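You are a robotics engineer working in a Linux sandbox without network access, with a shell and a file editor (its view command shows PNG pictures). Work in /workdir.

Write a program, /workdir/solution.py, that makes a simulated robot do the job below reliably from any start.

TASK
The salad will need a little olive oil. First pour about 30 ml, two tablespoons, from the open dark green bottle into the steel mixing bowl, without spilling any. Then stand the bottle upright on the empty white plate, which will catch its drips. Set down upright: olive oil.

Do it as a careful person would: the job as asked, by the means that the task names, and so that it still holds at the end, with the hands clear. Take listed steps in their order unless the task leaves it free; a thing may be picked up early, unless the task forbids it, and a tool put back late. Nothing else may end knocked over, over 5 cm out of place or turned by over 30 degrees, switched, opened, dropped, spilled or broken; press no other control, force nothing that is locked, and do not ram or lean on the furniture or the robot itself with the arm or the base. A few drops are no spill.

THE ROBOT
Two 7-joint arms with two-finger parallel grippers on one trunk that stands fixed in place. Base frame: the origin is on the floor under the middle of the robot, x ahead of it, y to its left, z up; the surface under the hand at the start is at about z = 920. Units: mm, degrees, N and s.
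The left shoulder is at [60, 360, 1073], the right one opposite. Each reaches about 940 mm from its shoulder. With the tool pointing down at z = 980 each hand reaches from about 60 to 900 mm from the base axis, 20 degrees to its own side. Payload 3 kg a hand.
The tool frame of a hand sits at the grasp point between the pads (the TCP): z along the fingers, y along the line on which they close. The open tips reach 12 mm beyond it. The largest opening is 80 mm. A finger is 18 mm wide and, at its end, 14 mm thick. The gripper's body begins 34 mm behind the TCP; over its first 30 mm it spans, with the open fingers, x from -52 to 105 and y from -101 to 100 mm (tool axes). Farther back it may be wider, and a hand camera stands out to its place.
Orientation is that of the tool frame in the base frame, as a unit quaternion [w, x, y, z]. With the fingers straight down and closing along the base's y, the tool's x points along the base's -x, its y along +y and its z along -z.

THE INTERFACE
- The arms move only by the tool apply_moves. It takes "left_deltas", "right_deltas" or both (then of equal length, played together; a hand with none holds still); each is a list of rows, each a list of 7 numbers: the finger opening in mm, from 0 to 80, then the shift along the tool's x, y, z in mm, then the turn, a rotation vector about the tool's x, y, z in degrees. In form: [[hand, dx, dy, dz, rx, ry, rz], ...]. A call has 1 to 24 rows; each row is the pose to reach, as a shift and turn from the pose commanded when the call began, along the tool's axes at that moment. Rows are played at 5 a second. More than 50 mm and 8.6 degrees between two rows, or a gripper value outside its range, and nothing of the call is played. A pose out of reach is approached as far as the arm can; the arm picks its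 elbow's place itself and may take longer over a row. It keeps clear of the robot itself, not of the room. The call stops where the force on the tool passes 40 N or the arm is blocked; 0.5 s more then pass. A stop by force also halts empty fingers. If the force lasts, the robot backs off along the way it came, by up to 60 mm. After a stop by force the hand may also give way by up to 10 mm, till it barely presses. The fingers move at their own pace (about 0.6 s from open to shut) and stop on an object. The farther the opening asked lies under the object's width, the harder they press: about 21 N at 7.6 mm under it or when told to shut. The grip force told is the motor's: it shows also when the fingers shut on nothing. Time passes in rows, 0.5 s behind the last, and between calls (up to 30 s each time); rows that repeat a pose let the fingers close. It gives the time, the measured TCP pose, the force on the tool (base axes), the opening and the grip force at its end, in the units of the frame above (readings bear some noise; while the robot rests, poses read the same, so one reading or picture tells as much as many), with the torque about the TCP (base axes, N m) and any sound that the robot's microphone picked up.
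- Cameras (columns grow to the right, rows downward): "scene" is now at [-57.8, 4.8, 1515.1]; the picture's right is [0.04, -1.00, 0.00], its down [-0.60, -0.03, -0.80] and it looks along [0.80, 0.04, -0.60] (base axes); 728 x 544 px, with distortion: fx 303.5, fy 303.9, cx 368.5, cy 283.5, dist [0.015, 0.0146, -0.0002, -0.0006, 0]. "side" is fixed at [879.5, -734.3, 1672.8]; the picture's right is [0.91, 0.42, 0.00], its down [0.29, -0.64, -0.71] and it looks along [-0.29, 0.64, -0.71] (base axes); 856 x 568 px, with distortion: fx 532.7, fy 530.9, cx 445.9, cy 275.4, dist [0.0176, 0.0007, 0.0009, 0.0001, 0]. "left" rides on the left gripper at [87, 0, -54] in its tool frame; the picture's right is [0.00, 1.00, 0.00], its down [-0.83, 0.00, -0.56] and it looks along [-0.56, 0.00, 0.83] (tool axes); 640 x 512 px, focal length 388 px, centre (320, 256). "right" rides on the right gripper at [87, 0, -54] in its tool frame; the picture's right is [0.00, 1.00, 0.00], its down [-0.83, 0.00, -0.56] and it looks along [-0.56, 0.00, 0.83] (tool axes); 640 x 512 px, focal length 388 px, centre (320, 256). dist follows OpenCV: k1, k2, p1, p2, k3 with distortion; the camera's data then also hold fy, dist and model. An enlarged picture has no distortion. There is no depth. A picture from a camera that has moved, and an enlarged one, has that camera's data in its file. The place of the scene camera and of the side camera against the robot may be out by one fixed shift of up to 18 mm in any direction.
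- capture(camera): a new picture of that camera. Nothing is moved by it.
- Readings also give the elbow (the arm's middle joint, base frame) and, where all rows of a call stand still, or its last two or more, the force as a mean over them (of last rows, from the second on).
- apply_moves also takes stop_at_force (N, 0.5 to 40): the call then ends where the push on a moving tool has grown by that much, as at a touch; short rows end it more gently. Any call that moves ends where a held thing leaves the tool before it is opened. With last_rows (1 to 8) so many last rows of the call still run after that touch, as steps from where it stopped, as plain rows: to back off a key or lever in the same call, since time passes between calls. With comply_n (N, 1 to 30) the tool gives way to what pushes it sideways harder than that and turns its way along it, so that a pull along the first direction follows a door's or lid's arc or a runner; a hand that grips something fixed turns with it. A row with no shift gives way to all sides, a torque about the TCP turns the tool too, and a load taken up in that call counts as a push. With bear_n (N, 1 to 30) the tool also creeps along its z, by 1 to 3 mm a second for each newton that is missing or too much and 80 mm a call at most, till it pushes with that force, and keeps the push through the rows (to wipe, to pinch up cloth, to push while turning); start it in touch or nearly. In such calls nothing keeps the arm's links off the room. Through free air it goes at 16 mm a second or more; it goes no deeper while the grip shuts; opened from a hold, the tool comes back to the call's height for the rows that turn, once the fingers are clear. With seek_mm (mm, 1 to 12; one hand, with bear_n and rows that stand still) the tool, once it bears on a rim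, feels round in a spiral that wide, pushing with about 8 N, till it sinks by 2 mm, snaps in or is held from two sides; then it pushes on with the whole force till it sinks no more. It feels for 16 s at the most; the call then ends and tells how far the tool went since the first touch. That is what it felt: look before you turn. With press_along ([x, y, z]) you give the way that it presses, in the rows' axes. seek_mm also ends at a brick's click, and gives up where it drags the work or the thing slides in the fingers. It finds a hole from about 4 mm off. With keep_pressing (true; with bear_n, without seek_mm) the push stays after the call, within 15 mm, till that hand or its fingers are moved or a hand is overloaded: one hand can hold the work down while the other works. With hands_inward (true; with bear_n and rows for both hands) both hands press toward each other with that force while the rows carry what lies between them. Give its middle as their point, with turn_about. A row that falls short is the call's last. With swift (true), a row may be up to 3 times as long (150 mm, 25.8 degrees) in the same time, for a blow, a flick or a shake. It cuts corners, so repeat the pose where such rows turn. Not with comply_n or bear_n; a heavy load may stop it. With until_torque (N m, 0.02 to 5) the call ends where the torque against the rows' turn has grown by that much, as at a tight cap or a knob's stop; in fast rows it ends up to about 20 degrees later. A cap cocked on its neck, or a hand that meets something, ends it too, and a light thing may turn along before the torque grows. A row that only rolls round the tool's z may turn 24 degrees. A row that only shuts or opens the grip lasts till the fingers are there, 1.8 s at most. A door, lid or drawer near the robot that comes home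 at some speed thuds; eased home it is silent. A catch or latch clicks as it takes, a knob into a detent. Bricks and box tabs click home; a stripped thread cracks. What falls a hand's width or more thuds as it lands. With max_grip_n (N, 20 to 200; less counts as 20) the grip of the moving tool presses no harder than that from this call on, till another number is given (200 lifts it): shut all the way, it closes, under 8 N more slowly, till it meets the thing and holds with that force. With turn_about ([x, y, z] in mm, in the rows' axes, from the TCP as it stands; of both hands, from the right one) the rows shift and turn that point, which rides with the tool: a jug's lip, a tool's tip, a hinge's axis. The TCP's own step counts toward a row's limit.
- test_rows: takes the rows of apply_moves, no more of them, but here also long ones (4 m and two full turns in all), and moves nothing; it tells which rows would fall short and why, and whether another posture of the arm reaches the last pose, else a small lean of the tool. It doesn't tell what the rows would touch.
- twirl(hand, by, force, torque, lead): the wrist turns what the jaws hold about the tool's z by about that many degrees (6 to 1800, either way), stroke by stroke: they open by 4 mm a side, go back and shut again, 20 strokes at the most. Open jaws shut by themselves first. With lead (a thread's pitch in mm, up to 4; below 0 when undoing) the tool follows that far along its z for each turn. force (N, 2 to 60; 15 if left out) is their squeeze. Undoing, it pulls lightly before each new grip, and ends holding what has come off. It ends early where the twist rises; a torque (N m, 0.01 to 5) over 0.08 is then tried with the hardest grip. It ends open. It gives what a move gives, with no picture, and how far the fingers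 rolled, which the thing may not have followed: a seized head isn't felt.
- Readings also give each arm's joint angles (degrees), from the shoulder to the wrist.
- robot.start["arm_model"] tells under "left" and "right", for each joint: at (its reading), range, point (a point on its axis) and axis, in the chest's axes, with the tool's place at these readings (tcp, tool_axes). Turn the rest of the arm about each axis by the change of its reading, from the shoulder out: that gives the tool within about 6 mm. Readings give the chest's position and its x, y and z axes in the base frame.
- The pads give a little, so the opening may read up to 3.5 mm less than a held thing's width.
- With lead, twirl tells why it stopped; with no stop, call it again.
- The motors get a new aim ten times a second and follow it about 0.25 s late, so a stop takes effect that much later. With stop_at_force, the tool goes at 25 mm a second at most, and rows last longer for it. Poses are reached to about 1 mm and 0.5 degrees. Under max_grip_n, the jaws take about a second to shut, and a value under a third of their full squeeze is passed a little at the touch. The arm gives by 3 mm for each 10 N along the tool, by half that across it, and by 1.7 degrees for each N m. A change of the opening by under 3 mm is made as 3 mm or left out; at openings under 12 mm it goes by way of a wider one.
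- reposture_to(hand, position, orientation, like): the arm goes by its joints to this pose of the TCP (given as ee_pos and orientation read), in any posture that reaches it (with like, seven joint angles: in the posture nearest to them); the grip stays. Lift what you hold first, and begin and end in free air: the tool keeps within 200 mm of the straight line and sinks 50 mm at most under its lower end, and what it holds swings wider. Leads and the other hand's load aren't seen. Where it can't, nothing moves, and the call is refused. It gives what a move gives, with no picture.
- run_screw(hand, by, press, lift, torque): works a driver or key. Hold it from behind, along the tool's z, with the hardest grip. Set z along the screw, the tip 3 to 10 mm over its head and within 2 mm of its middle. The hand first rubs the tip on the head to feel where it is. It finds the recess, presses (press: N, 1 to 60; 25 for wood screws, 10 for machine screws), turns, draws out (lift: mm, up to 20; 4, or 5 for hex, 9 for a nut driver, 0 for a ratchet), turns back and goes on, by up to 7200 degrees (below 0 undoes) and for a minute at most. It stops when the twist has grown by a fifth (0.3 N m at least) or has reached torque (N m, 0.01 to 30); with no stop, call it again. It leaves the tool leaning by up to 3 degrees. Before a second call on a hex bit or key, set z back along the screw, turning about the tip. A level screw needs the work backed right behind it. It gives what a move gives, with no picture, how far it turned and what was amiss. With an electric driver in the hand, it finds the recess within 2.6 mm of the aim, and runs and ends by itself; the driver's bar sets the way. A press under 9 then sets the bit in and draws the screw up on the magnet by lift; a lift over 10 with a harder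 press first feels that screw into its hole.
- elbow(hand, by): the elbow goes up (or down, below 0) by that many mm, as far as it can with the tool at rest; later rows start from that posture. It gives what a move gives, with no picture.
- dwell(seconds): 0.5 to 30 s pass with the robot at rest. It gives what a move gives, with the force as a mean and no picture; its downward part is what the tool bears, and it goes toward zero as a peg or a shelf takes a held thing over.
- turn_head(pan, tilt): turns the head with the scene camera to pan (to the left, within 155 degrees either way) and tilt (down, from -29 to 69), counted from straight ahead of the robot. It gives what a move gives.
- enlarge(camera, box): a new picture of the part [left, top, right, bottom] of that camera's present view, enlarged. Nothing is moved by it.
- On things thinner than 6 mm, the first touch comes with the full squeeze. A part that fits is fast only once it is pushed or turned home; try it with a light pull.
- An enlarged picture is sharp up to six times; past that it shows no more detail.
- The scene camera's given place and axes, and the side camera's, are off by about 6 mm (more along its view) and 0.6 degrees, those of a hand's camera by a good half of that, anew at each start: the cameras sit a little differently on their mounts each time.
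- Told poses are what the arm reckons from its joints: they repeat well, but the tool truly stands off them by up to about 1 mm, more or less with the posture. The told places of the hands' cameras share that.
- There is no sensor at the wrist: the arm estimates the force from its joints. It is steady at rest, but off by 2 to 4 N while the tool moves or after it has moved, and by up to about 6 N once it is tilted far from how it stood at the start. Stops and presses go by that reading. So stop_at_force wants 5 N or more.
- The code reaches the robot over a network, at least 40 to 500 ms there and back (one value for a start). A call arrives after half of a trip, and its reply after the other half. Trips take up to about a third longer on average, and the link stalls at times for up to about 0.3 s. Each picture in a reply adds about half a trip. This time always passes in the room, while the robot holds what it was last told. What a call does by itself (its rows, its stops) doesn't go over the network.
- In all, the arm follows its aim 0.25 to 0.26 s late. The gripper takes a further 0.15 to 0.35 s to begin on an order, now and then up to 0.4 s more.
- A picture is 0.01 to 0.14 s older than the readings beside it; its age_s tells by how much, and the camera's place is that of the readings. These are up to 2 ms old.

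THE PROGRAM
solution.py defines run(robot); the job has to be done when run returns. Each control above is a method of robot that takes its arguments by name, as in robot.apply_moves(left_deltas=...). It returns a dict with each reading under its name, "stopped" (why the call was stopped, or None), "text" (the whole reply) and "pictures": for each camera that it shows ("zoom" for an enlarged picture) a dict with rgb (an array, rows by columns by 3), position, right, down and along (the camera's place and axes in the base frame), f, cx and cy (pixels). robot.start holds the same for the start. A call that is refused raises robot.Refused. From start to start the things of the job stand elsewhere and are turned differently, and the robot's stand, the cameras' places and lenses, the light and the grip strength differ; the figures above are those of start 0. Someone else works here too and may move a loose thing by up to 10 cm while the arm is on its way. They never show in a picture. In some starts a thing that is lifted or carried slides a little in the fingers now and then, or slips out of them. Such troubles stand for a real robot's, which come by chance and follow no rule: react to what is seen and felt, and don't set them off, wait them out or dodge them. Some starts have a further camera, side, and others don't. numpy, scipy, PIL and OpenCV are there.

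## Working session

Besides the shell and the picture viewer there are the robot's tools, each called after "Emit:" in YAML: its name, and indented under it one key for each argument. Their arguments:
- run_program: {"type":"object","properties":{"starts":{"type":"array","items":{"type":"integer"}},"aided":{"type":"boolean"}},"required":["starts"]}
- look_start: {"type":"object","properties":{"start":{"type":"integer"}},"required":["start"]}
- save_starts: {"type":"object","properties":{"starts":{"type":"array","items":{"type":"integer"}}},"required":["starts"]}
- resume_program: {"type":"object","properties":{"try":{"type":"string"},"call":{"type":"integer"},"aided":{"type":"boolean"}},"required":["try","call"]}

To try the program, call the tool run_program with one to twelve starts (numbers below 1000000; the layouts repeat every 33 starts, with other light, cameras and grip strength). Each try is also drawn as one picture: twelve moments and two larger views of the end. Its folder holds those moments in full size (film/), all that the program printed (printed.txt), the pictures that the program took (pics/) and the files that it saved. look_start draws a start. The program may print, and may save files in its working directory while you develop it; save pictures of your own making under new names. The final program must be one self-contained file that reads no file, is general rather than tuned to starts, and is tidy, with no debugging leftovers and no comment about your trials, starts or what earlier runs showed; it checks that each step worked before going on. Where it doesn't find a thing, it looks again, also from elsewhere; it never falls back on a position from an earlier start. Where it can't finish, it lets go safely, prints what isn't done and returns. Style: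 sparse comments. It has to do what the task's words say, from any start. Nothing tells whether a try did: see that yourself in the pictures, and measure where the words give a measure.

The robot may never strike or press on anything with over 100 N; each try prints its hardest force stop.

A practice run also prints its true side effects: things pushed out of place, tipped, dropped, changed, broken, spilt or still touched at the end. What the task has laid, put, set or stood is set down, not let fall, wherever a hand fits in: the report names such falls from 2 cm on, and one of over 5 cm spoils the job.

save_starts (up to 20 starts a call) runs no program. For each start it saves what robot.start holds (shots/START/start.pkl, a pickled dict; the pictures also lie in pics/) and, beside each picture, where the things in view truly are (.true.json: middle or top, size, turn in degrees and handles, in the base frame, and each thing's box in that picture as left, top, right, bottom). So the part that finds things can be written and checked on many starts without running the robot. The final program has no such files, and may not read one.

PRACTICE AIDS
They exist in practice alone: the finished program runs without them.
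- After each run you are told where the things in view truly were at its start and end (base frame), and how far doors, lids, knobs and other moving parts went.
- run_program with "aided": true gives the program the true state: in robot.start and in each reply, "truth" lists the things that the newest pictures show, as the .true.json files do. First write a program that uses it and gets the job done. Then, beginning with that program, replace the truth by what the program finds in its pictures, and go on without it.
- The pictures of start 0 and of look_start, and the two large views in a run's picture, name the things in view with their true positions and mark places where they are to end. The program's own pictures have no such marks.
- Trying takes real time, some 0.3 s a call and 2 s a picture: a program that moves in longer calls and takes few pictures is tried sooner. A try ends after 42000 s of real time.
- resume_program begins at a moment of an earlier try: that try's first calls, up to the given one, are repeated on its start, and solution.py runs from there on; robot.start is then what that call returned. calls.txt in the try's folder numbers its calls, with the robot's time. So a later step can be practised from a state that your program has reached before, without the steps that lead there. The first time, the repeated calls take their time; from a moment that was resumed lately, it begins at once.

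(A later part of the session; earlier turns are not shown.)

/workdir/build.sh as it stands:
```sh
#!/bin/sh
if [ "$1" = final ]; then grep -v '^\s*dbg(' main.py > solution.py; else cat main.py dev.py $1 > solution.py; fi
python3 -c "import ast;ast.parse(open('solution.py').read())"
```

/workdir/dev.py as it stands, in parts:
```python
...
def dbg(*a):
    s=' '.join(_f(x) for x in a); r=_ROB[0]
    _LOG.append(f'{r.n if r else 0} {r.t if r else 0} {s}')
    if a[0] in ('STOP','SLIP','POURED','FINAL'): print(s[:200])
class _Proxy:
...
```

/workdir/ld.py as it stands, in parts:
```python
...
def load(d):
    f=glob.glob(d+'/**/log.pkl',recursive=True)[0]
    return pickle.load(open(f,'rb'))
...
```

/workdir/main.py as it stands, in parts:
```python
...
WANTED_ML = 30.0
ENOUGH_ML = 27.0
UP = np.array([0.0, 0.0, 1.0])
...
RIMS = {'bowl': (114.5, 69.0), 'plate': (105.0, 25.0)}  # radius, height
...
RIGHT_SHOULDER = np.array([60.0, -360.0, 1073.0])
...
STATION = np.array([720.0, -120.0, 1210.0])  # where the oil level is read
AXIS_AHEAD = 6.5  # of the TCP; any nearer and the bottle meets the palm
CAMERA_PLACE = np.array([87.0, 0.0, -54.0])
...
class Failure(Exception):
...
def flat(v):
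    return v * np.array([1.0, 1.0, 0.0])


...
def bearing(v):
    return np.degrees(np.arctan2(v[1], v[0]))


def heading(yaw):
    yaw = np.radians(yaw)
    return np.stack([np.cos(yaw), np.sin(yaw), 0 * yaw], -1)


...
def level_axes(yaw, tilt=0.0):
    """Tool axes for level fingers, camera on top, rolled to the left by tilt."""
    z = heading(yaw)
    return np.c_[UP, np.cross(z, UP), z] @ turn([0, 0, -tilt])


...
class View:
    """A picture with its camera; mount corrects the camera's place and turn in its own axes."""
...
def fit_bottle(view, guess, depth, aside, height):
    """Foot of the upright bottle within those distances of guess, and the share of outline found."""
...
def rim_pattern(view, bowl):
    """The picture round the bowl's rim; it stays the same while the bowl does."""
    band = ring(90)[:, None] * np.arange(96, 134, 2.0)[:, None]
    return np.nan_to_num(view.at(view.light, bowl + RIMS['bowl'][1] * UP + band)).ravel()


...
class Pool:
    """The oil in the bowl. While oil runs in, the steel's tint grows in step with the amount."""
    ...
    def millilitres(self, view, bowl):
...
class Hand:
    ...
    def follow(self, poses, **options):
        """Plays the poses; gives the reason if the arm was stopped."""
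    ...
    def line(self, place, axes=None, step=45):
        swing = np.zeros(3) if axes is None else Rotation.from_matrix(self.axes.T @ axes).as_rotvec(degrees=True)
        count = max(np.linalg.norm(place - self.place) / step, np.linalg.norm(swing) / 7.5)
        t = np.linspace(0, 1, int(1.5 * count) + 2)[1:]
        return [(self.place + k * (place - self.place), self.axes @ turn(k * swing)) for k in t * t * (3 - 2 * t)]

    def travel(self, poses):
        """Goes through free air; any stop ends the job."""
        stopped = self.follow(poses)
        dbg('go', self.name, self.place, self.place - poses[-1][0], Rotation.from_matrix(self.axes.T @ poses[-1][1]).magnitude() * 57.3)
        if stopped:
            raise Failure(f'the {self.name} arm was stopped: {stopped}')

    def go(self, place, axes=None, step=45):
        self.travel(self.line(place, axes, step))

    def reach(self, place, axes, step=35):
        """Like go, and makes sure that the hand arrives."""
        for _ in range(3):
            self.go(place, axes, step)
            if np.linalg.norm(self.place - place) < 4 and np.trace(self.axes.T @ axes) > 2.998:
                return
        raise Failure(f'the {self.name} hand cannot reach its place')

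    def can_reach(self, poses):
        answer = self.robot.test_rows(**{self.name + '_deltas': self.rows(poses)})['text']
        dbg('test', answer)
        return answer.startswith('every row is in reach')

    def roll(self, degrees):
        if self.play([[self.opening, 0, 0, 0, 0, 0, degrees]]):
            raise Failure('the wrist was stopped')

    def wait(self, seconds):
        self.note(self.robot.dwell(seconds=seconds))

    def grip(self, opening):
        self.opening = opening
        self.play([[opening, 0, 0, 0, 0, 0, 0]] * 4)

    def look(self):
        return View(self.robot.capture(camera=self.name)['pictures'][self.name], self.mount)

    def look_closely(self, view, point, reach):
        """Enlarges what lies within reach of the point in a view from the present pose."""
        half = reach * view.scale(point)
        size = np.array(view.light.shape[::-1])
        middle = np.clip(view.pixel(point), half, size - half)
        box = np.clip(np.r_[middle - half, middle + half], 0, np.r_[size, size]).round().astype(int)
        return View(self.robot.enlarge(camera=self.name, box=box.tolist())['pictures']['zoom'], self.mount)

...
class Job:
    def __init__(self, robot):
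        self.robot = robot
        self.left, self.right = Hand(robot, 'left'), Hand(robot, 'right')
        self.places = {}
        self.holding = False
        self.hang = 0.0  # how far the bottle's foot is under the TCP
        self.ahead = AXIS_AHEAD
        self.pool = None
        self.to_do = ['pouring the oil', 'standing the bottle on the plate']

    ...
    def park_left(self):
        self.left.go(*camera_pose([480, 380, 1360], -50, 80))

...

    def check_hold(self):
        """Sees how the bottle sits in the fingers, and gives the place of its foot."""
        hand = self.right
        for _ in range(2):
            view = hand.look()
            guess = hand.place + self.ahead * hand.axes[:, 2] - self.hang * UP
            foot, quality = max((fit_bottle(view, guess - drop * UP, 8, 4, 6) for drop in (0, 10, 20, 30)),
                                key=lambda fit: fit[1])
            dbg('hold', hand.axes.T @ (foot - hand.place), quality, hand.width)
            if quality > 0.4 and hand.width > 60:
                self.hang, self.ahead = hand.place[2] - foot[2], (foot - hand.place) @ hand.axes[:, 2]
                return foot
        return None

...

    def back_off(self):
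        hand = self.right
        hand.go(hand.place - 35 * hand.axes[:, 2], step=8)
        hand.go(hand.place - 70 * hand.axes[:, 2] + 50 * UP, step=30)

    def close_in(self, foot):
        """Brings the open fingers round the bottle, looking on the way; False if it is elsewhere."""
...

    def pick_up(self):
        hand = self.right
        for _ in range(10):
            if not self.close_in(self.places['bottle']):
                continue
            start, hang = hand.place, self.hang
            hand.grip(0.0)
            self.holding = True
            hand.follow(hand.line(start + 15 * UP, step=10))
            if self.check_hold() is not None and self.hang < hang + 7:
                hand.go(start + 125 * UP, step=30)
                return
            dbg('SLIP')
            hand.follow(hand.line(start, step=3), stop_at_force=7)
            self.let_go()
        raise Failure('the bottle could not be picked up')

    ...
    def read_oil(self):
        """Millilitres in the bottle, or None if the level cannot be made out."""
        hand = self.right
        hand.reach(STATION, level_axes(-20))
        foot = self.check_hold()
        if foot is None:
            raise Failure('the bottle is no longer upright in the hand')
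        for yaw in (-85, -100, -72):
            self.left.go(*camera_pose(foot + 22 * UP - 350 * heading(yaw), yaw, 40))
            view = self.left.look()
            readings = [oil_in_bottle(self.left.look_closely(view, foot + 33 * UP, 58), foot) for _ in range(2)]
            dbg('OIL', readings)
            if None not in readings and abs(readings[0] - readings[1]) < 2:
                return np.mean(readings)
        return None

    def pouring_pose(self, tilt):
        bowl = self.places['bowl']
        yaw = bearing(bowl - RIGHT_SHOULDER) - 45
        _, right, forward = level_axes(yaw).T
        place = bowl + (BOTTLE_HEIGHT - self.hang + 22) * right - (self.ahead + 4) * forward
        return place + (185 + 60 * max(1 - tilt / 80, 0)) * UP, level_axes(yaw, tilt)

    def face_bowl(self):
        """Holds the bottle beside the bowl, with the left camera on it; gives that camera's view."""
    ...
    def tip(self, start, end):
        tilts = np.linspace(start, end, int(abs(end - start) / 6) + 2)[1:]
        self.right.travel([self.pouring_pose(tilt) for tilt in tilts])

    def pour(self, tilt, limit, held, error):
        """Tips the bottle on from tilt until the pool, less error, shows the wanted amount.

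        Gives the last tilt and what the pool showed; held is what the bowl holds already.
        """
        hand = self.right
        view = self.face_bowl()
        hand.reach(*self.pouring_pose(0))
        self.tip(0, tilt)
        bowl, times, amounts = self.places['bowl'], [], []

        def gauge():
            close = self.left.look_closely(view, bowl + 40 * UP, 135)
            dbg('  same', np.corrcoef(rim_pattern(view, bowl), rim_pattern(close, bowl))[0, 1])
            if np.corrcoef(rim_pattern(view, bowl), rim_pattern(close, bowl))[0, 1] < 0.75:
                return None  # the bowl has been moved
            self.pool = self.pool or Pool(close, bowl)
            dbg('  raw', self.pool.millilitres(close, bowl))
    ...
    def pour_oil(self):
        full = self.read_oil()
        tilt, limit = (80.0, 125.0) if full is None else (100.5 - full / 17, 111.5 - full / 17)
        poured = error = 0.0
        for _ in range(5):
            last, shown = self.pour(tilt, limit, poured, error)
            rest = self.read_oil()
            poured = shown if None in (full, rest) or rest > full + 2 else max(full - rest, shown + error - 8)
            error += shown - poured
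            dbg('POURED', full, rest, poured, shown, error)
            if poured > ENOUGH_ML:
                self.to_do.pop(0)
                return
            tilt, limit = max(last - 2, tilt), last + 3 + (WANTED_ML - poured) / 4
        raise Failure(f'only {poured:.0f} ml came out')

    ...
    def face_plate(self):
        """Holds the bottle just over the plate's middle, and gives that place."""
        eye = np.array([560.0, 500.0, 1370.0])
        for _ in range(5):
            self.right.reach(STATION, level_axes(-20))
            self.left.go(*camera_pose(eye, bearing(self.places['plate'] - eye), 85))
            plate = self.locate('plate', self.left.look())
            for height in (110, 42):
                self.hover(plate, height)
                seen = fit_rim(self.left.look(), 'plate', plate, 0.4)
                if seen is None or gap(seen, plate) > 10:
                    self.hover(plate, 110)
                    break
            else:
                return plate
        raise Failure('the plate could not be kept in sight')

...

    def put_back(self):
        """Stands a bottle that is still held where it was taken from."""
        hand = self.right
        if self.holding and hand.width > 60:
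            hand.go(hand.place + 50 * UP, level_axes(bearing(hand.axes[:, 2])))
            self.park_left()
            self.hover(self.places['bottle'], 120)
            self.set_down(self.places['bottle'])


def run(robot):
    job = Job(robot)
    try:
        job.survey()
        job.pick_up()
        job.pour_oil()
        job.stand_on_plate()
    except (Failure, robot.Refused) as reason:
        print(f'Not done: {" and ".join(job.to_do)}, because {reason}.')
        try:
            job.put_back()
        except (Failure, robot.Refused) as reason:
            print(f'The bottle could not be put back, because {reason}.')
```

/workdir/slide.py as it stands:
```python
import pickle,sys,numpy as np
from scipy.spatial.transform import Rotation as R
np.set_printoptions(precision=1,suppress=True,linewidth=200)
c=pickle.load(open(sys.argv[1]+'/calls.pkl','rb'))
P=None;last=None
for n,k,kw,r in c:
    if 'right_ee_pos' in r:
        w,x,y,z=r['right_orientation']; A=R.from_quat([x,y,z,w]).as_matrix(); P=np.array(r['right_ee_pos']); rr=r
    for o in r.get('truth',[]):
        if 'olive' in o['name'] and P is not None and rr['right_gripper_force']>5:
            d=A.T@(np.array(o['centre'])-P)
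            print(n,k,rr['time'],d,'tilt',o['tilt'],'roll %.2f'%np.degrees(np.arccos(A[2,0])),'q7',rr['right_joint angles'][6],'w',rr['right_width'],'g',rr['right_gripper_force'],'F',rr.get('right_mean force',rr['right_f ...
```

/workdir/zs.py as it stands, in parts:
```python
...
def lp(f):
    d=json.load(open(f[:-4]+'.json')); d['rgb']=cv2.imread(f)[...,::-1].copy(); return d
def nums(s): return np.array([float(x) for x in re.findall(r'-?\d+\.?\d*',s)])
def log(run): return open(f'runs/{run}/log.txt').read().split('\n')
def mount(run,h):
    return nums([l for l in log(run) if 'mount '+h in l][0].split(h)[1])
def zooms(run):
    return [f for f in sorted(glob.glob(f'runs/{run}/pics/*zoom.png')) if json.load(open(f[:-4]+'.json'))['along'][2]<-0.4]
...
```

```bash
cd /workdir && for r in 014_start12 014_start3; do echo $r; python3 slide.py runs/$r 2>/dev/null | grep apply_moves | cut -c1-70; done
```

```text
014_start12
20 apply_moves 28.3 [12.1 -0.4  5.3] tilt 0 roll 0.26 q7 -34.6 w 76.0 
21 apply_moves 29.7 [-3.7 -0.3  5.8] tilt 0 roll 0.26 q7 -35.8 w 75.9 
23 apply_moves 31.8 [-3.7 -0.4  5.9] tilt 0 roll 0.32 q7 -35.7 w 76.0 
41 apply_moves 55.9 [11.5 -0.3  5.4] tilt 0 roll 0.11 q7 -35.0 w 76.0 
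42 apply_moves 57.2 [11.7 -0.7  5.3] tilt 0 roll 0.26 q7 -36.2 w 76.0 
44 apply_moves 59.7 [ 4.2 -0.6  5.9] tilt 1 roll 0.11 q7 -46.5 w 76.0 
45 apply_moves 61.2 [ 5.  -1.2  5.6] tilt 0 roll 0.18 q7 -54.7 w 76.0 
47 apply_moves 64.7 [ 4.6 -0.8  5.1] tilt 0 roll 0.23 q7 -54.7 w 76.0 
51 apply_moves 69.1 [-6.8 -0.   5.4] tilt 1 roll 0.00 q7 -45.2 w 76.0 
52 apply_moves 71.2 [-6.7 -0.3  5.3] tilt 1 roll 0.00 q7 -45.2 w 76.0 
54 apply_moves 72.3 [-7.5 -0.7  5.6] tilt 1 roll 0.00 q7 -44.9 w 76.0 
55 apply_moves 76.2 [-6.9  0.9  6. ] tilt 93 roll 93.42 q7 -131.5 w 76
58 apply_moves 79.1 [-7.2  0.4  5.5] tilt 100 roll 100.32 q7 -138.4 w 
87 apply_moves 113.1 [-6.5  0.2  5.5] tilt 72 roll 72.01 q7 -110.8 w 7
90 apply_moves 119.3 [-11.3  -1.    5.6] tilt 2 roll 0.00 q7 -44.8 w 7
91 apply_moves 122.6 [-11.1  -0.9   5.8] tilt 2 roll 0.16 q7 -44.9 w 7
92 apply_moves 126.1 [-10.9  -0.8   5.5] tilt 2 roll 0.16 q7 -54.8 w 7
94 apply_moves 129.6 [-10.9  -0.6   5.5] tilt 2 roll 0.24 q7 -54.8 w 7
98 apply_moves 131.4 [-10.7  -0.6   5.5] tilt 2 roll 0.16 q7 -54.6 w 7
99 apply_moves 134.5 [-11.   -0.5   5.1] tilt 2 roll 0.24 q7 -54.6 w 7
101 apply_moves 138.7 [-11.9  -1.    8.6] tilt 0 roll 0.18 q7 -58.6 w 
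103 apply_moves 140.2 [-11.1  -0.4   8.5] tilt 0 roll 0.33 q7 -52.4 w 
106 apply_moves 142.0 [-11.7  -0.7   8.8] tilt 0 roll 0.11 q7 -52.1 w 
107 apply_moves 146.4 [-11.7  -0.6   8.5] tilt 0 roll 0.00 q7 -49.6 w 
014_start3
20 apply_moves 31.0 [11.5 -0.1  6. ] tilt 0 roll 0.26 q7 -56.0 w 77.0 
21 apply_moves 32.5 [11.4 -0.4  6.5] tilt 0 roll 0.18 q7 -57.4 w 77.0 
23 apply_moves 35.2 [11.5  0.5  6. ] tilt 0 roll 0.11 q7 -67.6 w 77.0 
24 apply_moves 38.0 [11.2  0.9  7.9] tilt 0 roll 0.11 q7 -54.8 w 76.2 
26 apply_moves 41.7 [10.5  0.3  7.4] tilt 0 roll 0.11 q7 -54.7 w 76.2 
30 apply_moves 47.2 [11.1  0.3  7.2] tilt 0 roll 0.11 q7 -43.3 w 76.2 
31 apply_moves 49.6 [11.2  0.3  7.3] tilt 0 roll 0.00 q7 -43.3 w 76.2 
33 apply_moves 51.0 [10.7  0.9  7.6] tilt 0 roll 0.00 q7 -43.7 w 76.2 
34 apply_moves 55.0 [10.6 -0.3  7.7] tilt 91 roll 90.98 q7 -126.9 w 76
37 apply_moves 58.3 [10.6  0.3  7.5] tilt 98 roll 97.75 q7 -133.3 w 76
66 apply_moves 96.5 [11.1 -0.3  7.7] tilt 72 roll 72.17 q7 -109.2 w 76
69 apply_moves 103.4 [10.9  0.8  7.6] tilt 0 roll 0.26 q7 -43.3 w 76.2
70 apply_moves 106.8 [11.   0.4  8. ] tilt 0 roll 0.24 q7 -43.4 w 76.2
71 apply_moves 110.6 [ 6.5 -0.   9.4] tilt 0 roll 0.26 q7 -54.5 w 76.0
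73 apply_moves 114.5 [ 6.5 -0.4  9.2] tilt 0 roll 0.18 q7 -54.5 w 76.0
77 apply_moves 116.9 [7.3 0.4 9.2] tilt 0 roll 0.00 q7 -54.7 w 76.0 g 
78 apply_moves 120.1 [6.4 0.4 9. ] tilt 0 roll 0.00 q7 -54.7 w 76.0 g 
80 apply_moves 123.7 [ 2.6 -0.2  9.4] tilt 1 roll 0.00 q7 -47.4 w 76.0
82 apply_moves 125.5 [ 3.5 -0.3  9. ] tilt 1 roll 0.00 q7 -41.3 w 76.0
85 apply_moves 127.7 [3.  0.7 9.3] tilt 1 roll 0.00 q7 -41.1 w 76.0 g 
86 apply_moves 132.1 [2.9 0.5 8.8] tilt 0 roll 0.18 q7 -38.5 w 76.0 g 
```

```bash
cd /workdir && cat > lay.py <<'E'
import json,numpy as np
from main import *
def layouts():
    for i in range(20):
        tr={o['name']:np.array(o['centre']) for c in ('scene','side','left','right') for o in json.load(open(f'shots/{i}/pics/000_{c}.true.json'))['things']}
        yield i,[np.r_[tr[n][:2],920.] for n in ('olive oil bottle','steel mixing bowl','salad plate')]
if __name__=='__main__':
  for i,(foot,bowl,plate) in layouts():
    o=[]
    for offset in (10,20,30,40,50,60,70):
        axes=level_axes(bearing(foot-RIGHT_SHOULDER)-offset)
        r=[]
        for thing,R in ((bowl,114.5),(plate,105)):
            _,aside,ahead=axes.T@(thing-foot)
            r+=[min(np.hypot(max(ahead+35,-length-ahead,0),max(abs(aside)-width,0))-R,99) for length,width in ((280,101),(450,50))]
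        o.append('%4d%4d'%(r[0],r[1]))
    print(i,foot[:2].astype(int),bowl[:2].astype(int),plate[:2].astype(int),'|'.join(o))
E
python3 lay.py
```

```text
0 [ 730 -113] [ 730 -333] [747 207]    0  51|   9  58|  22  67|  37  76|  55  87|  73  97|  92  99
1 [698 102] [ 884 -183] [449 255]   99  99|  99  99|  99  99|  99  99|  99  99|  99  99|  99  99
2 [692  -5] [ 773 -260] [517 245]   54  99|  65  99|  79  99|  95  99|  99  99|  99  99|  99  99
3 [872  10] [ 753 -356] [617  74]   99  99|  99  99|  99  99|  99  99|  99  99|  99  99|  99  99
4 [710 -47] [ 702 -360] [559 169]   83  99|  95  99|  99  99|  99  99|  99  99|  99  99|  99  99
5 [838  41] [ 685 -214] [520 182]  -17  33|  18  69|  46  97|  66  99|  78  99|  86  99|  98  99
6 [860  39] [ 847 -283] [624 270]   89  99|  99  99|  99  99|  99  99|  99  99|  99  99|  99  99
7 [856   2] [ 835 -341] [570  71]   99  99|  99  99|  99  99|  99  99|  99  99|  99  99|  99  99
8 [692 144] [ 836 -146] [507 293]   99  99|  99  99|  99  99|  99  99|  99  99|  99  99|  99  99
9 [865  -2] [ 791 -195] [481  73]  -46   4| -28  22| -15  35|  -8  42|   3  50|  18  59|  35  69
10 [789 -10] [ 889 -221] [700 228]   34  80|  49  89|  67  99|  85  99|  99  99|  99  99|  99  99
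11 [827 -39] [ 691 -300] [468  17]    9  60|  38  89|  60  99|  74  99|  81  99|  92  99|  99  99
12 [673 -91] [ 805 -322] [650 198]   74  99|  90  99|  99  99|  99  99|  99  99|  99  99|  99  99
13 [801 144] [ 642 -296] [553 372]   99  99|  99  99|  99  99|  99  99|  99  99|  99  99|  99  99
14 [749  47] [ 710 -347] [485 247]   99  99|  99  99|  99  99|  99  99|  99  99|  99  99|  99  99
15 [654  50] [ 738 -216] [584 308]   61  99|  69  99|  82  99|  97  99|  99  99|  99  99|  99  99
16 [727   5] [ 678 -310] [563 314]   67  99|  88  99|  99  99|  99  99|  99  99|  99  99|  99  99
17 [706   9] [ 797 -261] [524 162]   71  99|  82  99|  96  99|  99  99|  99  99|  99  99|  99  99
18 [732  -2] [ 811 -254] [697 244]   51  99|  63  99|  77  99|  94  99|  99  99|  99  99|  99  99
19 [ 707 -194] [ 939 -234] [609 187]   99  99|  99  99|  99  99|  99  99|  99  99|  99  99|  95  99
```

```bash
cd /workdir && python3 - <<'E'
s=open('main.py').read()
a=s.index("    def check_hold(self):"); b=s.index("    def back_off(self):")
s=s[:a]+'''    def holding(self):
        return self.right.opening == 0 and self.right.width > 60

    def foot(self):
        """Where the foot of the bottle in the right hand should be."""
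        return self.right.place + self.ahead * self.right.axes[:, 2] - self.hang * UP

    def check_hold(self):
        """Sees how the bottle sits between the fingers, and gives the place of its foot or None."""
        hand = self.right
        for _ in range(2):
            view = hand.look()
            foot, quality = max((fit_bottle(view, self.foot() - drop * UP, 8, 4, 6) for drop in (0, 10, 20, 30)),
                                key=lambda fit: fit[1])
            dbg('hold', hand.axes.T @ (foot - hand.place), quality, hand.width)
            if quality > 0.4 and hand.width > 60:
                self.hang, self.ahead = hand.place[2] - foot[2], (foot - hand.place) @ hand.axes[:, 2]
                return foot
        return None

    # Picking up and setting down

    def plan_grasp(self, foot):
        """Tool axes and grip height that keep the hand and wrist clear of the bowl."""
        options = []
        for rank, offset in enumerate((40, 30, 50, 20, 60)):
            axes = level_axes(bearing(foot - RIGHT_SHOULDER) - offset)
            _, aside, ahead = axes.T @ (self.places['bowl'] - foot)
            room = [np.hypot(max(ahead + 35, -length - ahead, 0), max(abs(aside) - width, 0)) - RIMS['bowl'][0]
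                    for length, width in ((280, 101), (450, 50))]
            height = 124 if room[1] < 15 else 112 if room[0] < 15 else 96
            options.append((height + 5 * rank, axes, height))
        options.sort(key=lambda option: option[0])
        for _, axes, height in options:
            grasp = foot + height * UP
            if self.right.can_reach([(grasp - 160 * axes[:, 2], axes), (grasp, axes)]):
                return axes, height
        return options[0][1:]

'''+s[b:]
a=s.index("    def pick_up(self):"); b=s.index("        for yaw in (-85, -100, -72):")
s=s[:a]+'''    def lift(self):
        """Grips and raises the bottle; if it does not come along, stands it back and gives False."""
        hand = self.right
        start, hang = hand.place, self.hang
        hand.grip(0.0)
        for rise, step, slack in ((15, 10, 7), (125, 30, 16)):
            stopped = hand.follow(hand.line(start + rise * UP, step=step))
            if self.check_hold() is None or stopped or self.hang > hang + slack:
                dbg('SLIP', rise, self.hang)
                self.set_down(self.places['bottle'])
                return False
        self.longest_hang = max(hang + 12, 118)  # beyond this the pads near the bottle's shoulder
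        return True

    def pick_up(self):
        for _ in range(10):
            if self.close_in(self.places['bottle']) and self.lift():
                return
        raise Failure('the bottle could not be picked up')

    def hover(self, spot, height, axes=None):
        """Carries the upright bottle until its foot is that high over the spot."""
        axes = level_axes(bearing(self.right.axes[:, 2])) if axes is None else axes
        self.right.reach(spot + (self.hang + height) * UP - self.ahead * axes[:, 2], axes)

    def set_down(self, spot):
        """Lowers the bottle until it stands on the spot below it, and lets go."""
        hand = self.right
        if self.holding() and self.foot()[2] > spot[2] + 32:
            self.hover(spot, 28)
        for _ in range(5):
            if not self.holding():
                break
            touched = hand.follow([(hand.place - d * UP, hand.axes) for d in range(2, 37, 2)], stop_at_force=7)
            foot = self.check_hold()
            dbg('down', bool(touched), foot)
            if touched and (foot is None or foot[2] < spot[2] + 5):
                break
        else:
            raise Failure('the bottle found nothing to stand on')
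        self.places['bottle'] = flat(self.foot()) + spot[2] * UP
        hand.grip(80.0)
        self.back_off()

    def put_back(self):
        """Stands the bottle where it was taken from."""
        spot = self.places['bottle']
        self.park_left()
        self.right.go(self.right.place + 40 * UP, level_axes(bearing(self.right.axes[:, 2])))
        self.hover(spot, 120, self.plan_grasp(spot)[0])
        self.check_hold()
        self.set_down(spot)

    # Pouring

    def read_oil(self):
        """Millilitres in the bottle, or None if the level cannot be made out."""
        self.right.reach(STATION, level_axes(-20))
        self.check_hold()
        if not self.holding():
            raise Failure('the bottle has slipped out of the hand')
        foot = self.foot()
'''+s[b:]
s=s.replace("""        self.holding = False
        self.hang = 0.0  # how far the bottle's foot is under the TCP
""","""        self.hang = self.longest_hang = 0.0  # how far the bottle's foot is under the TCP
""")
s=s.replace("""        view = self.face_bowl()
        hand.reach(*self.pouring_pose(0))
""","""        view = self.face_bowl()
        self.check_hold()
        hand.reach(*self.pouring_pose(0))
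""")
s=s.replace("""        for _ in range(5):
            last, shown""","""        for _ in range(5):
            if self.hang > self.longest_hang:
                dbg('SLIP', 'regrasp', self.hang)
                self.put_back()
                self.pick_up()
                self.right.reach(STATION, level_axes(-20))
            last, shown""")
s=s.replace("""            for height in (110, 42):
                self.hover(plate, height)
""","""            axes, _ = self.plan_grasp(plate)
            for height in (110, 45):
                self.hover(plate, height, axes)
                self.check_hold()
""")
a=s.index("    def put_back(self):\n        \"\"\"Stands a bottle that is still"); b=s.index("\ndef run(robot):")
s=s[:a].rstrip()+"\n\n"+s[b:]
s=s.replace("""        try:
            job.put_back()
""","""        try:
            if job.holding():
                job.put_back()
""")
open('main.py','w').write(s)
E
./build.sh; sed -n '/^class Job/,$p' main.py | sed -n '135,330p'; python3 - <<'E'
from zs import *; import pickle
for r in ('010_start33','011_start1','011_start12'): print(r,min(nums(l)[2] for l in log(r) if 'same' in l))
r='011_start1'; v=View(lp(zooms(r)[0]),mount(r,'left')); b=bowl(r)
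for d in (5,10,20,30,50): print(d,[round(np.corrcoef(rim_pattern(v,b),rim_pattern(v,b+d*heading(a*1.)))[0,1],2) for a in range(0,360,45)])
P=np.array([np.r_[(s:=pickle.load(open(f'shots/{i}/start.pkl','rb')))['left_ee_pos'],s['right_ee_pos']] for i in range(20)]); print(P.min(0),P.max(0))
E
```

```text
        return False

    def lift(self):
        """Grips and raises the bottle; if it does not come along, stands it back and gives False."""
        hand = self.right
        start, hang = hand.place, self.hang
        hand.grip(0.0)
        for rise, step, slack in ((15, 10, 7), (125, 30, 16)):
            stopped = hand.follow(hand.line(start + rise * UP, step=step))
            if self.check_hold() is None or stopped or self.hang > hang + slack:
                dbg('SLIP', rise, self.hang)
                self.set_down(self.places['bottle'])
                return False
        self.longest_hang = max(hang + 12, 118)  # beyond this the pads near the bottle's shoulder
        return True

    def pick_up(self):
        for _ in range(10):
            if self.close_in(self.places['bottle']) and self.lift():
                return
        raise Failure('the bottle could not be picked up')

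    def hover(self, spot, height, axes=None):
        """Carries the upright bottle until its foot is that high over the spot."""
        axes = level_axes(bearing(self.right.axes[:, 2])) if axes is None else axes
        self.right.reach(spot + (self.hang + height) * UP - self.ahead * axes[:, 2], axes)

    def set_down(self, spot):
        """Lowers the bottle until it stands on the spot below it, and lets go."""
        hand = self.right
        if self.holding() and self.foot()[2] > spot[2] + 32:
            self.hover(spot, 28)
        for _ in range(5):
            if not self.holding():
                break
            touched = hand.follow([(hand.place - d * UP, hand.axes) for d in range(2, 37, 2)], stop_at_force=7)
            foot = self.check_hold()
            dbg('down', bool(touched), foot)
            if touched and (foot is None or foot[2] < spot[2] + 5):
                break
        else:
            raise Failure('the bottle found nothing to stand on')
        self.places['bottle'] = flat(self.foot()) + spot[2] * UP
        hand.grip(80.0)
        self.back_off()

    def put_back(self):
        """Stands the bottle where it was taken from."""
        spot = self.places['bottle']
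        self.park_left()
        self.right.go(self.right.place + 40 * UP, level_axes(bearing(self.right.axes[:, 2])))
        self.hover(spot, 120, self.plan_grasp(spot)[0])
        self.check_hold()
        self.set_down(spot)

    # Pouring

    def read_oil(self):
        """Millilitres in the bottle, or None if the level cannot be made out."""
        self.right.reach(STATION, level_axes(-20))
        self.check_hold()
        if not self.holding():
            raise Failure('the bottle has slipped out of the hand')
        foot = self.foot()
        for yaw in (-85, -100, -72):
            self.left.go(*camera_pose(foot + 22 * UP - 350 * heading(yaw), yaw, 40))
            view = self.left.look()
            readings = [oil_in_bottle(self.left.look_closely(view, foot + 33 * UP, 58), foot) for _ in range(2)]
            dbg('OIL', readings)
            if None not in readings and abs(readings[0] - readings[1]) < 2:
                return np.mean(readings)
        return None

    def pouring_pose(self, tilt):
        bowl = self.places['bowl']
        yaw = bearing(bowl - RIGHT_SHOULDER) - 45
        _, right, forward = level_axes(yaw).T
        place = bowl + (BOTTLE_HEIGHT - self.hang + 22) * right - (self.ahead + 4) * forward
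        return place + (185 + 60 * max(1 - tilt / 80, 0)) * UP, level_axes(yaw, tilt)

    def face_bowl(self):
        """Holds the bottle beside the bowl, with the left camera on it; gives that camera's view."""
        for _ in range(4):
            bowl = self.places['bowl']
            self.right.reach(*self.pouring_pose(0))
            toward = unit(flat(bowl - [560, 220, 0]))
            distance = max(gap(bowl, np.array([560, 220, 0])) - 170, 380)
            self.left.go(*camera_pose(bowl - distance * toward + 370 * UP, bearing(toward), 62))
            view = self.left.look()
            seen = find_rim(view, 'bowl', around(bowl, 160))
            if seen is not None and gap(seen, bowl) < 20:
                self.places['bowl'] = seen
                return view
            self.park_left()
            self.locate('bowl', view)
        raise Failure('the bowl could not be kept in sight')

    def tip(self, start, end):
        tilts = np.linspace(start, end, int(abs(end - start) / 6) + 2)[1:]
        self.right.travel([self.pouring_pose(tilt) for tilt in tilts])

    def pour(self, tilt, limit, held, error):
        """Tips the bottle on from tilt until the pool, less error, shows the wanted amount.

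        Gives the last tilt and what the pool showed; held is what the bowl holds already.
        """
        hand = self.right
        view = self.face_bowl()
        self.check_hold()
        hand.reach(*self.pouring_pose(0))
        self.tip(0, tilt)
        bowl, times, amounts = self.places['bowl'], [], []

        def gauge():
            close = self.left.look_closely(view, bowl + 40 * UP, 135)
            dbg('  same', np.corrcoef(rim_pattern(view, bowl), rim_pattern(close, bowl))[0, 1])
            if np.corrcoef(rim_pattern(view, bowl), rim_pattern(close, bowl))[0, 1] < 0.75:
                return None  # the bowl has been moved
            self.pool = self.pool or Pool(close, bowl)
            dbg('  raw', self.pool.millilitres(close, bowl))
            return max(self.pool.millilitres(close, bowl) - error, held)

        while tilt < limit and (amount := gauge()) is not None:
            times.append(hand.time)
            amounts.append(amount)
            flow = max(amount - np.interp(hand.time - 3, times, amounts), 0) / 3
            dbg('POUR', tilt, amount, flow)
            if amount + 2 * flow > WANTED_ML - 1:
                break
            step = np.clip(0.3 * np.clip((WANTED_ML - amount) / 7, 0.8, 1.6) - 0.2 * flow, -0.5, 0.5)
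            hand.roll(-float(step))
            tilt += step
        self.tip(tilt, 72)
        held = max([gauge() or held] + amounts[-1:])
        hand.wait(2)  # the last drops fall into the bowl
        self.tip(72, 0)
        self.park_left()
        return tilt, held

    def pour_oil(self):
        full = self.read_oil()
        tilt, limit = (80.0, 125.0) if full is None else (100.5 - full / 17, 111.5 - full / 17)
        poured = error = 0.0
        for _ in range(5):
            if self.hang > self.longest_hang:
                dbg('SLIP', 'regrasp', self.hang)
                self.put_back()
                self.pick_up()
                self.right.reach(STATION, level_axes(-20))
            last, shown = self.pour(tilt, limit, poured, error)
            rest = self.read_oil()
            poured = shown if None in (full, rest) or rest > full + 2 else max(full - rest, shown + error - 8)
            error += shown - poured
            dbg('POURED', full, rest, poured, shown, error)
            if poured > ENOUGH_ML:
                self.to_do.pop(0)
                return
            tilt, limit = max(last - 2, tilt), last + 3 + (WANTED_ML - poured) / 4
        raise Failure(f'only {poured:.0f} ml came out')

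    # The plate

    def face_plate(self):
        """Holds the bottle just over the plate's middle, and gives that place."""
        eye = np.array([560.0, 500.0, 1370.0])
        for _ in range(5):
            self.right.reach(STATION, level_axes(-20))
            self.left.go(*camera_pose(eye, bearing(self.places['plate'] - eye), 85))
            plate = self.locate('plate', self.left.look())
            axes, _ = self.plan_grasp(plate)
            for height in (110, 45):
                self.hover(plate, height, axes)
                self.check_hold()
                seen = fit_rim(self.left.look(), 'plate', plate, 0.4)
                if seen is None or gap(seen, plate) > 10:
                    self.hover(plate, 110)
                    break
            else:
                return plate
        raise Failure('the plate could not be kept in sight')

    def stand_on_plate(self):
        for _ in range(3):
            plate = self.face_plate()
            self.set_down(plate + PLATE_WELL * UP)
            self.right.go(self.right.place - 50 * self.right.axes[:, 2] + 90 * UP)
            views = self.left.look(), self.right.look()
            foot, quality = max((fit_bottle(view, self.places['bottle'], 8, 6, 3) for view in views),
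                                key=lambda fit: fit[1])
            dbg('  end', foot, quality, [fit_bottle(view, self.places['bottle'], 8, 6, 3)[1] for view in views])
            if quality < 0.5:
                foot = self.locate('bottle', *views)
            dbg('FINAL', foot, [fit_rim(view, 'plate', foot) for view in views])
            rims = [fit_rim(view, 'plate', foot) for view in views]
            if any(rim is not None and gap(rim, foot) < 25 for rim in rims):
                self.to_do.pop(0)
010_start33 0.98
011_start1 0.97
011_start12 0.96
5 [np.float64(0.83), np.float64(0.82), np.float64(0.81), np.float64(0.81), np.float64(0.83), np.float64(0.8), np.float64(0.8), np.float64(0.8)]
10 [np.float64(0.69), np.float64(0.67), np.float64(0.68), np.float64(0.68), np.float64(0.71), np.float64(0.65), np.float64(0.61), np.float64(0.61)]
20 [np.float64(0.34), np.float64(0.34), np.float64(0.4), np.float64(0.42), np.float64(0.44), np.float64(0.25), np.float64(0.18), np.float64(0.19)]
30 [np.float64(0.19), np.float64(0.25), np.float64(0.27), np.float64(0.28), np.float64(0.29), np.float64(0.07), np.float64(0.07), np.float64(0.06)]
50 [np.float64(0.1), np.float64(0.25), np.float64(0.34), np.float64(0.33), np.float64(0.27), np.float64(0.26), np.float64(0.02), np.float64(0.03)]
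[ 449.    78.  1234.2  440.8 -302.1 1222.4] [ 649.5  366.9 1323.7  652.2 -152.8 1328.8]
```

```bash
cd /workdir && python3 - <<'E'
s=open('main.py').read()
s=s.replace("""            touched = hand.follow([(hand.place - d * UP, hand.axes) for d in range(2, 37, 2)], stop_at_force=7)
            foot = self.check_hold()
            dbg('down', bool(touched), foot)
            if touched and (foot is None or foot[2] < spot[2] + 5):
                break
""","""            depth = max(self.foot()[2] - spot[2], 0) + 12
            touched = hand.follow([(hand.place - d * UP, hand.axes) for d in np.arange(2, depth, 2)], stop_at_force=7)
            foot = self.check_hold()
            dbg('down', bool(touched), foot)
            if touched if foot is None else foot[2] < spot[2] + (5 if touched else 1.5):
                break
""")
s=s.replace("""        self.park_left()
        self.right.go(self.right.place + 40 * UP, level_axes(bearing(self.right.axes[:, 2])))
        self.hover(spot, 120, self.plan_grasp(spot)[0])
        self.check_hold()
        self.set_down(spot)
""","""        if self.holding():
            self.right.go(self.right.place + 40 * UP, level_axes(bearing(self.right.axes[:, 2])))
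            self.park_left()
            self.hover(spot, 120, self.plan_grasp(spot)[0])
            self.check_hold()
        self.set_down(spot)
""")
s=s.replace("            if job.holding():\n","            if job.right.opening == 0:\n")
s=s.replace("""        self.tip(0, tilt)
        bowl, times, amounts = self.places['bowl'], [], []
""","""        bowl, times, amounts = self.places['bowl'], [], []
""")
s=s.replace("""        while tilt < limit and (amount := gauge()) is not None:
            times.append""","""        self.tip(0, SAFE_TILT)
        if gauge() is not None:
            self.tip(SAFE_TILT, tilt)
        while tilt < limit and (amount := gauge()) is not None:
            times.append""")
open('main.py','w').write(s)
E
python3 - <<'E'
s=open('/workdir/main.py').read()
a=s.index("    def tip(self, start, end):"); b=s.index("    def pour_oil(self):")
s=s[:a]+'''    def tip(self, start, end):
        tilts = np.linspace(start, end, int(abs(end - start) / 6) + 2)[1:]
        self.right.travel([self.pouring_pose(tilt) for tilt in tilts])

    def read_pool(self, view):
        """Millilitres in the bowl, or None if it has been moved since the view was taken."""
        bowl = self.places['bowl']
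        close = self.left.look_closely(view, bowl + 40 * UP, 135)
        dbg('  same', np.corrcoef(rim_pattern(view, bowl), rim_pattern(close, bowl))[0, 1])
        if np.corrcoef(rim_pattern(view, bowl), rim_pattern(close, bowl))[0, 1] < 0.65:
            return None
        self.pool = self.pool or Pool(close, bowl)
        dbg('  raw', self.pool.millilitres(close, bowl))
        return max(self.pool.millilitres(close, bowl) - self.pool_error, self.poured)

    def trickle(self, view, tilt, limit):
        """Steers a thin stream until the bowl has enough; gives the last tilt and reading."""
        hand, times, amounts = self.right, [], []
        self.tip(DRY_TILT, tilt)
        while tilt < limit and (amount := self.read_pool(view)) is not None:
            times.append(hand.time)
            amounts.append(amount)
            flow = max(amount - np.interp(hand.time - 3, times, amounts), 0) / 3
            dbg('POUR', tilt, amount, flow)
            if amount + 2 * flow > WANTED_ML - 1:  # some is still on its way
                break
            wanted_flow = np.clip((WANTED_ML - amount) / 7, 0.8, 1.6)
            step = float(np.clip(0.3 * wanted_flow - 0.2 * flow, -0.5, 0.5))
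            hand.roll(-step)
            tilt += step
        self.tip(tilt, DRY_TILT)
        amount = max([self.read_pool(view) or self.poured] + amounts[-1:])
        hand.wait(2)  # the last drops fall into the bowl
        return tilt, amount

    def pour(self, tilt, limit):
        view, amount = self.face_bowl(), self.poured
        self.check_hold()
        self.right.reach(*self.pouring_pose(0))
        self.tip(0, DRY_TILT)
        if self.read_pool(view) is not None:
            tilt, amount = self.trickle(view, tilt, limit)
        self.tip(DRY_TILT, 0)
        self.park_left()
        return tilt, amount

    def pour_oil(self):
        """Pours by the pool's tint, then checks by the level in the bottle and tops up."""
        full = self.read_oil()
        tilt, limit = (80.0, 125.0) if full is None else (101.5 - full / 17, 111.5 - full / 17)
        for _ in range(5):
            if self.hang > self.longest_hang:
                dbg('SLIP', 'regrasp', self.hang)
                self.put_back()
                self.pick_up()
                self.right.reach(STATION, level_axes(-20))
            last, shown = self.pour(tilt, limit)
            rest = self.read_oil()
            if full is None or rest is None or rest > full + 2:
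                self.poured = shown
            else:
                self.poured = max(full - rest, shown + self.pool_error - 8)
            self.pool_error += shown - self.poured
            dbg('POURED', full, rest, self.poured, shown, self.pool_error)
            if self.poured > ENOUGH_ML:
                self.to_do.pop(0)
                return
            tilt, limit = max(last - 2, tilt), last + 3 + (WANTED_ML - self.poured) / 4
        raise Failure(f'only {self.poured:.0f} ml came out')

'''+s[s.index("    # The plate\n"):]
s=s.replace("        self.pool = None\n","        self.pool, self.pool_error, self.poured = None, 0.0, 0.0\n")
s=s.replace("AXIS_AHEAD = 6.5 ","DRY_TILT = 72.0  # nothing runs out yet, but the mouth is over the bowl\nAXIS_AHEAD = 6.5 ")
open('/workdir/main.py','w').write(s)
d=open('/workdir/dev.py').read()
d=d.replace("if a[0] in ('STOP','SLIP','POURED','FINAL'): print(s[:200])","if a[0] in ('SLIP','POURED') or a[0]=='STOP' and 'as was asked' not in s: print(s[:200])")
open('/workdir/dev.py','w').write(d)
E
./build.sh
```

```text
(no output)
```

Emit:
run_program:
  starts: [1,9,19,38]
  aided: true

```text
start 1: the program ran to its end; ended at 149 s after 136 calls; force stops 0; side effects: none; picture: runs/015_start1/film.png
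truly, at the start (base frame, mm): olive oil bottle middle [698.0, 102.0, 1034.0], turned -101.0 degrees; steel mixing bowl middle [884.0, -183.0, 955.0], turned -145.0 degrees; salad plate middle [449.0, 255.0, 932.0], turned 179.0 degrees; top end island unit drawer middle [607.0, -110.0, 788.0], slid to 0.0 (shut 0.0, open 475.0)
truly, at the end (base frame, mm): olive oil bottle middle [444.0, 254.0, 1040.0], turned -85.0 degrees; steel mixing bowl middle [884.0, -183.0, 955.0], turned -145.0 degrees; salad plate middle [449.0, 255.0, 932.0], turned 179.0 degrees; tall glass middle [680.0, 585.0, 995.0], turned -90.0 degrees
truly, parts that move: top end island unit drawer slides from 0 (shut) to 475 (open) mm: 0 at the start, 0 to 0 on the way, 0 at the end; second end island unit drawer slides from 0 (shut) to 475 (open) mm: 0 at the start, 0 to 0 on the way, 0 at the end
STOP right stopped in row 5 (right hand): the held thing left the tool; the commanded pose is now the measured one
SLIP 125 96.49
POURED 209.29 180.97 28.33 29.63 1.30

start 9: the program ran to its end; ended at 103 s after 111 calls; force stops 0; side effects: none; picture: runs/015_start9/film.png
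truly, at the start (base frame, mm): olive oil bottle middle [865.0, -2.0, 1034.0], turned -8.0 degrees; steel mixing bowl middle [791.0, -195.0, 955.0], turned -81.0 degrees; salad plate middle [481.0, 73.0, 932.0], turned -107.0 degrees
truly, at the end (base frame, mm): olive oil bottle middle [480.0, 73.0, 1040.0], turned 14.0 degrees; steel mixing bowl middle [791.0, -195.0, 955.0], turned -81.0 degrees; salad plate middle [481.0, 73.0, 932.0], turned -107.0 degrees; tall glass middle [680.0, 535.0, 995.0], turned -90.0 degrees; lemon middle [750.0, 470.0, 948.0], turned -50.0 degrees; bottle cap middle [844.0, 653.0, 1121.0], turned -65.0 degrees
truly, parts that move: top end island unit drawer slides from 0 (shut) to 475 (open) mm: 0 at the start, 0 to 0 on the way, 0 at the end
POURED 204.03 176.99 27.04 27.61 0.56

start 19: the program ran to its end; ended at 105 s after 121 calls; force stops 0; side effects: none; picture: runs/015_start19/film.png
truly, at the start (base frame, mm): olive oil bottle middle [707.0, -194.0, 1034.0], turned -94.0 degrees; steel mixing bowl middle [939.0, -234.0, 955.0], turned -160.0 degrees; salad plate middle [609.0, 187.0, 932.0], turned 91.0 degrees
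truly, at the end (base frame, mm): olive oil bottle middle [609.0, 186.0, 1040.0], turned -63.0 degrees; steel mixing bowl middle [939.0, -234.0, 955.0], turned -160.0 degrees; salad plate middle [609.0, 187.0, 932.0], turned 91.0 degrees; tall glass middle [730.0, 485.0, 995.0], turned -90.0 degrees; bottle cap middle [894.0, 603.0, 1121.0], turned -65.0 degrees; lemon middle [800.0, 420.0, 948.0], turned -50.0 degrees
truly, parts that move: top end island unit drawer slides from 0 (shut) to 475 (open) mm: 0 at the start, 0 to 0 on the way, 0 at the end; second end island unit drawer slides from 0 (shut) to 475 (open) mm: 0 at the start, 0 to 0 on the way, 0 at the end
POURED 200.35 172.61 27.74 28.66 0.92

start 38: the program ran to its end; ended at 127 s after 107 calls; force stops 0; side effects: none; picture: runs/015_start38/film.png
truly, at the start (base frame, mm): olive oil bottle middle [838.0, 41.0, 1034.0], turned -87.0 degrees; steel mixing bowl middle [685.0, -214.0, 955.0], turned -106.0 degrees; salad plate middle [520.0, 182.0, 932.0], turned 104.0 degrees
truly, at the end (base frame, mm): olive oil bottle middle [523.0, 176.0, 1040.0], turned -67.0 degrees; steel mixing bowl middle [685.0, -214.0, 955.0], turned -106.0 degrees; salad plate middle [520.0, 182.0, 932.0], turned 104.0 degrees; tall glass middle [730.0, 535.0, 995.0], turned -90.0 degrees
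truly, parts that move: top end island unit drawer slides from 0 (shut) to 475 (open) mm: 0 at the start, 0 to 0 on the way, 0 at the end; second end island unit drawer slides from 0 (shut) to 475 (open) mm: 0 at the start, 0 to 0 on the way, 0 at the end
POURED 179.93 150.22 29.71 29.28 -0.43
```

```bash
cd /workdir && python3 slide.py runs/015_start1 2>/dev/null | cut -c1-135 | sed -n '1,9p'; sed -n '/ hold /,$p' runs/015_start1/log.txt | head -32 | cut -c1-140; python3 - <<'E'
import pickle
c=pickle.load(open('/workdir/runs/015_start1/calls.pkl','rb'))
for n,k,kw,r in c:
    if n in (21,23): print(n,[round(x[1],1) for x in kw['right_deltas']], [l for l in r['text'].split('\n') if not l.startswith(('left','chest','head','truth'))][:14])
E
```

```text
20 apply_moves 28.3 [18.1  0.   6. ] tilt 0 roll 0.00 q7 -43.0 w 77.3 g 28.5 F [0.32, -0.26, 0.93] z 1015.9
21 apply_moves 29.6 [18.  -0.   6.4] tilt 0 roll 0.08 q7 -44.1 w 77.3 g 28.1 F [2.9, 0.9, -5.1] z 1030.0
22 capture 29.6 [18.  -0.   6.4] tilt 0 roll 0.08 q7 -44.1 w 77.3 g 28.1 F [2.9, 0.9, -5.1] z 1030.0
43 apply_moves 56.9 [17.  -0.5  6.1] tilt 0 roll 0.33 q7 -42.5 w 77.0 g 28.5 F [3.84, -0.15, 1.7] z 1017.0
44 apply_moves 58.2 [17.5 -0.   5.9] tilt 0 roll 0.41 q7 -43.7 w 77.0 g 28.4 F [3.1, 1.6, -5.2] z 1031.5
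45 capture 58.2 [17.5 -0.   5.9] tilt 0 roll 0.41 q7 -43.7 w 77.0 g 28.4 F [3.1, 1.6, -5.2] z 1031.5
46 apply_moves 60.7 [16.9 -0.2  5.8] tilt 0 roll 0.36 q7 -53.2 w 77.0 g 28.1 F [3.3, 1.0, -6.0] z 1142.1
47 capture 60.7 [16.9 -0.2  5.8] tilt 0 roll 0.36 q7 -53.2 w 77.0 g 28.1 F [3.3, 1.0, -6.0] z 1142.1
48 apply_moves 64.2 [16.5  0.1  7.9] tilt 0 roll 0.08 q7 -54.8 w 76.2 g 25.2 F [4.0, 2.1, -4.7] z 1210.5
19 25.9 hold [-96.43   0.17   6.56] 0.81 80.10
20 28.3   q [32.9, 37.2, 14.8, 96.2, -125.6, 65.8, -43.0] F [-0.1, -0.6, 1.5]
21 29.6   q [32.7, 35.7, 14.9, 96.5, -124.8, 65.0, -44.1] F [2.9, 0.9, -5.1]
22 29.6   truth [698.0, 102.0, 1048.0] 0
22 29.6 hold [-96.48   0.34   6.77] 0.75 77.30
23 31.7   q [31.6, 27.9, 15.5, 95.5, -119.8, 60.0, -52.0] F [4.2, 0.0, -0.6]
23 31.7 STOP right stopped in row 5 (right hand): the held thing left the tool; the commanded pose is now the measured one
24 31.7   truth [698.0, 102.0, 1034.0] 0
24 31.7 hold [-114.74   -0.92    2.01] 0.31 49.00
25 31.7   truth [698.0, 102.0, 1034.0] 0
25 31.7 hold [-112.8     0.45   -0.54] 0.29 49.00
25 31.7 SLIP 125 96.49
26 35.3   q [31.7, 27.9, 15.4, 95.4, -119.8, 60.1, -52.1] F [3.8, 0.3, -0.3]
27 37.4   q [33.1, 24.0, 16.2, 101.4, -118.5, 62.7, -50.8] F [3.4, 0.7, 1.0]
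27 37.4 go right [ 657.   104.5 1125.4] [ 0.12 -0.57  0.4 ] 0.00
28 39.1   q [35.5, 13.5, 18.9, 109.5, -112.0, 65.4, -54.2] F [4.1, -0.2, 0.3]
28 39.1 go right [ 586.8  109.4 1175.3] [-0.36  0.15 -0.1 ] 0.00
29 39.1 test every row is in reach
30 40.5   q [34.7, 9.8, 19.0, 106.3, -108.1, 62.2, -60.9] F [3.3, 0.5, -0.2]
30 40.5 go right [ 586.8  109.7 1236.6] [0.  0.3 0.6] 0.16
31 42.0   q [40.3, 0.5, 24.5, 117.9, -100.7, 71.7, -60.1] F [2.1, 0.5, 0.3]
31 42.0 go right [ 469.3  118.9 1235. ] [ 0.26  0.4  -1.  ] 0.18
32 43.4   q [41.1, 7.2, 25.0, 122.1, -105.1, 76.6, -50.2] F [3.1, 0.6, 1.5]
32 43.4 go right [ 468.9  118.2 1146.2] [-0.14 -0.3   0.2 ] 0.12
33 43.4   truth [698.0, 102.0, 1034.0] 0
33 43.4   bottle [698.23 102.02 917.48] 0.92
33 43.4 stage 230 [698.23 102.02 920.  ] [ 0.    0.02 -0.22]
34 46.2   q [39.5, 25.7, 19.9, 116.0, -117.2, 78.5, -38.9] F [2.4, 0.7, 1.9]
34 46.2 go right [ 548.1  112.7 1015.4] [-0.52 -0.06 -0.6 ] 0.27
35 46.2   truth [698.0, 102.0, 1034.0] 0
35 46.2   bottle [697.64 101.72 919.19] 0.96
35 46.2 stage 150 [697.64 101.72 920.  ] [ 0.    0.34 -0.57]
21 [3.8, 11.0, 14.8] ['time: 29.6', 'right_ee_pos: [691.6, 102.4, 1030.0]', 'right_orientation: [0.023, 0.707, -0.023, 0.706]', 'right_ft_force: [2.9, 0.9, -5.1]', 'right_moment: [-0.18, -0.33, 0.0]', 'right_width: 77.3', 'right_gripper_force: 28.1', 'right_joint angles: [32.7, 35.7, 14.9, 96.5, -124.8, 65.0, -44.1]', 'right_elbow: [258.0, -206.9, 1282.9]', "right joints allow a turn about the tool's z of: [190.0, -170.0]"]
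23 [8.2, 28.7, 55.4, 82.0, 102.5, 110.7] ['time: 31.7', 'right_ee_pos: [691.7, 102.5, 1125.3]', 'right_orientation: [0.025, 0.707, -0.025, 0.707]', 'right_ft_force: [4.2, 0.0, -0.6]', 'right_moment: [-0.17, -0.6, 0.24]', 'right_width: 49.0', 'right_gripper_force: 0.1', 'right_joint angles: [31.6, 27.9, 15.5, 95.5, -119.8, 60.0, -52.0]', 'right_elbow: [234.1, -227.0, 1315.0]', "right joints allow a turn about the tool's z of: [170.0, -160.0]", 'stopped in row 5 (right hand): the held thing left the tool; the commanded pose is now the measured one']
```

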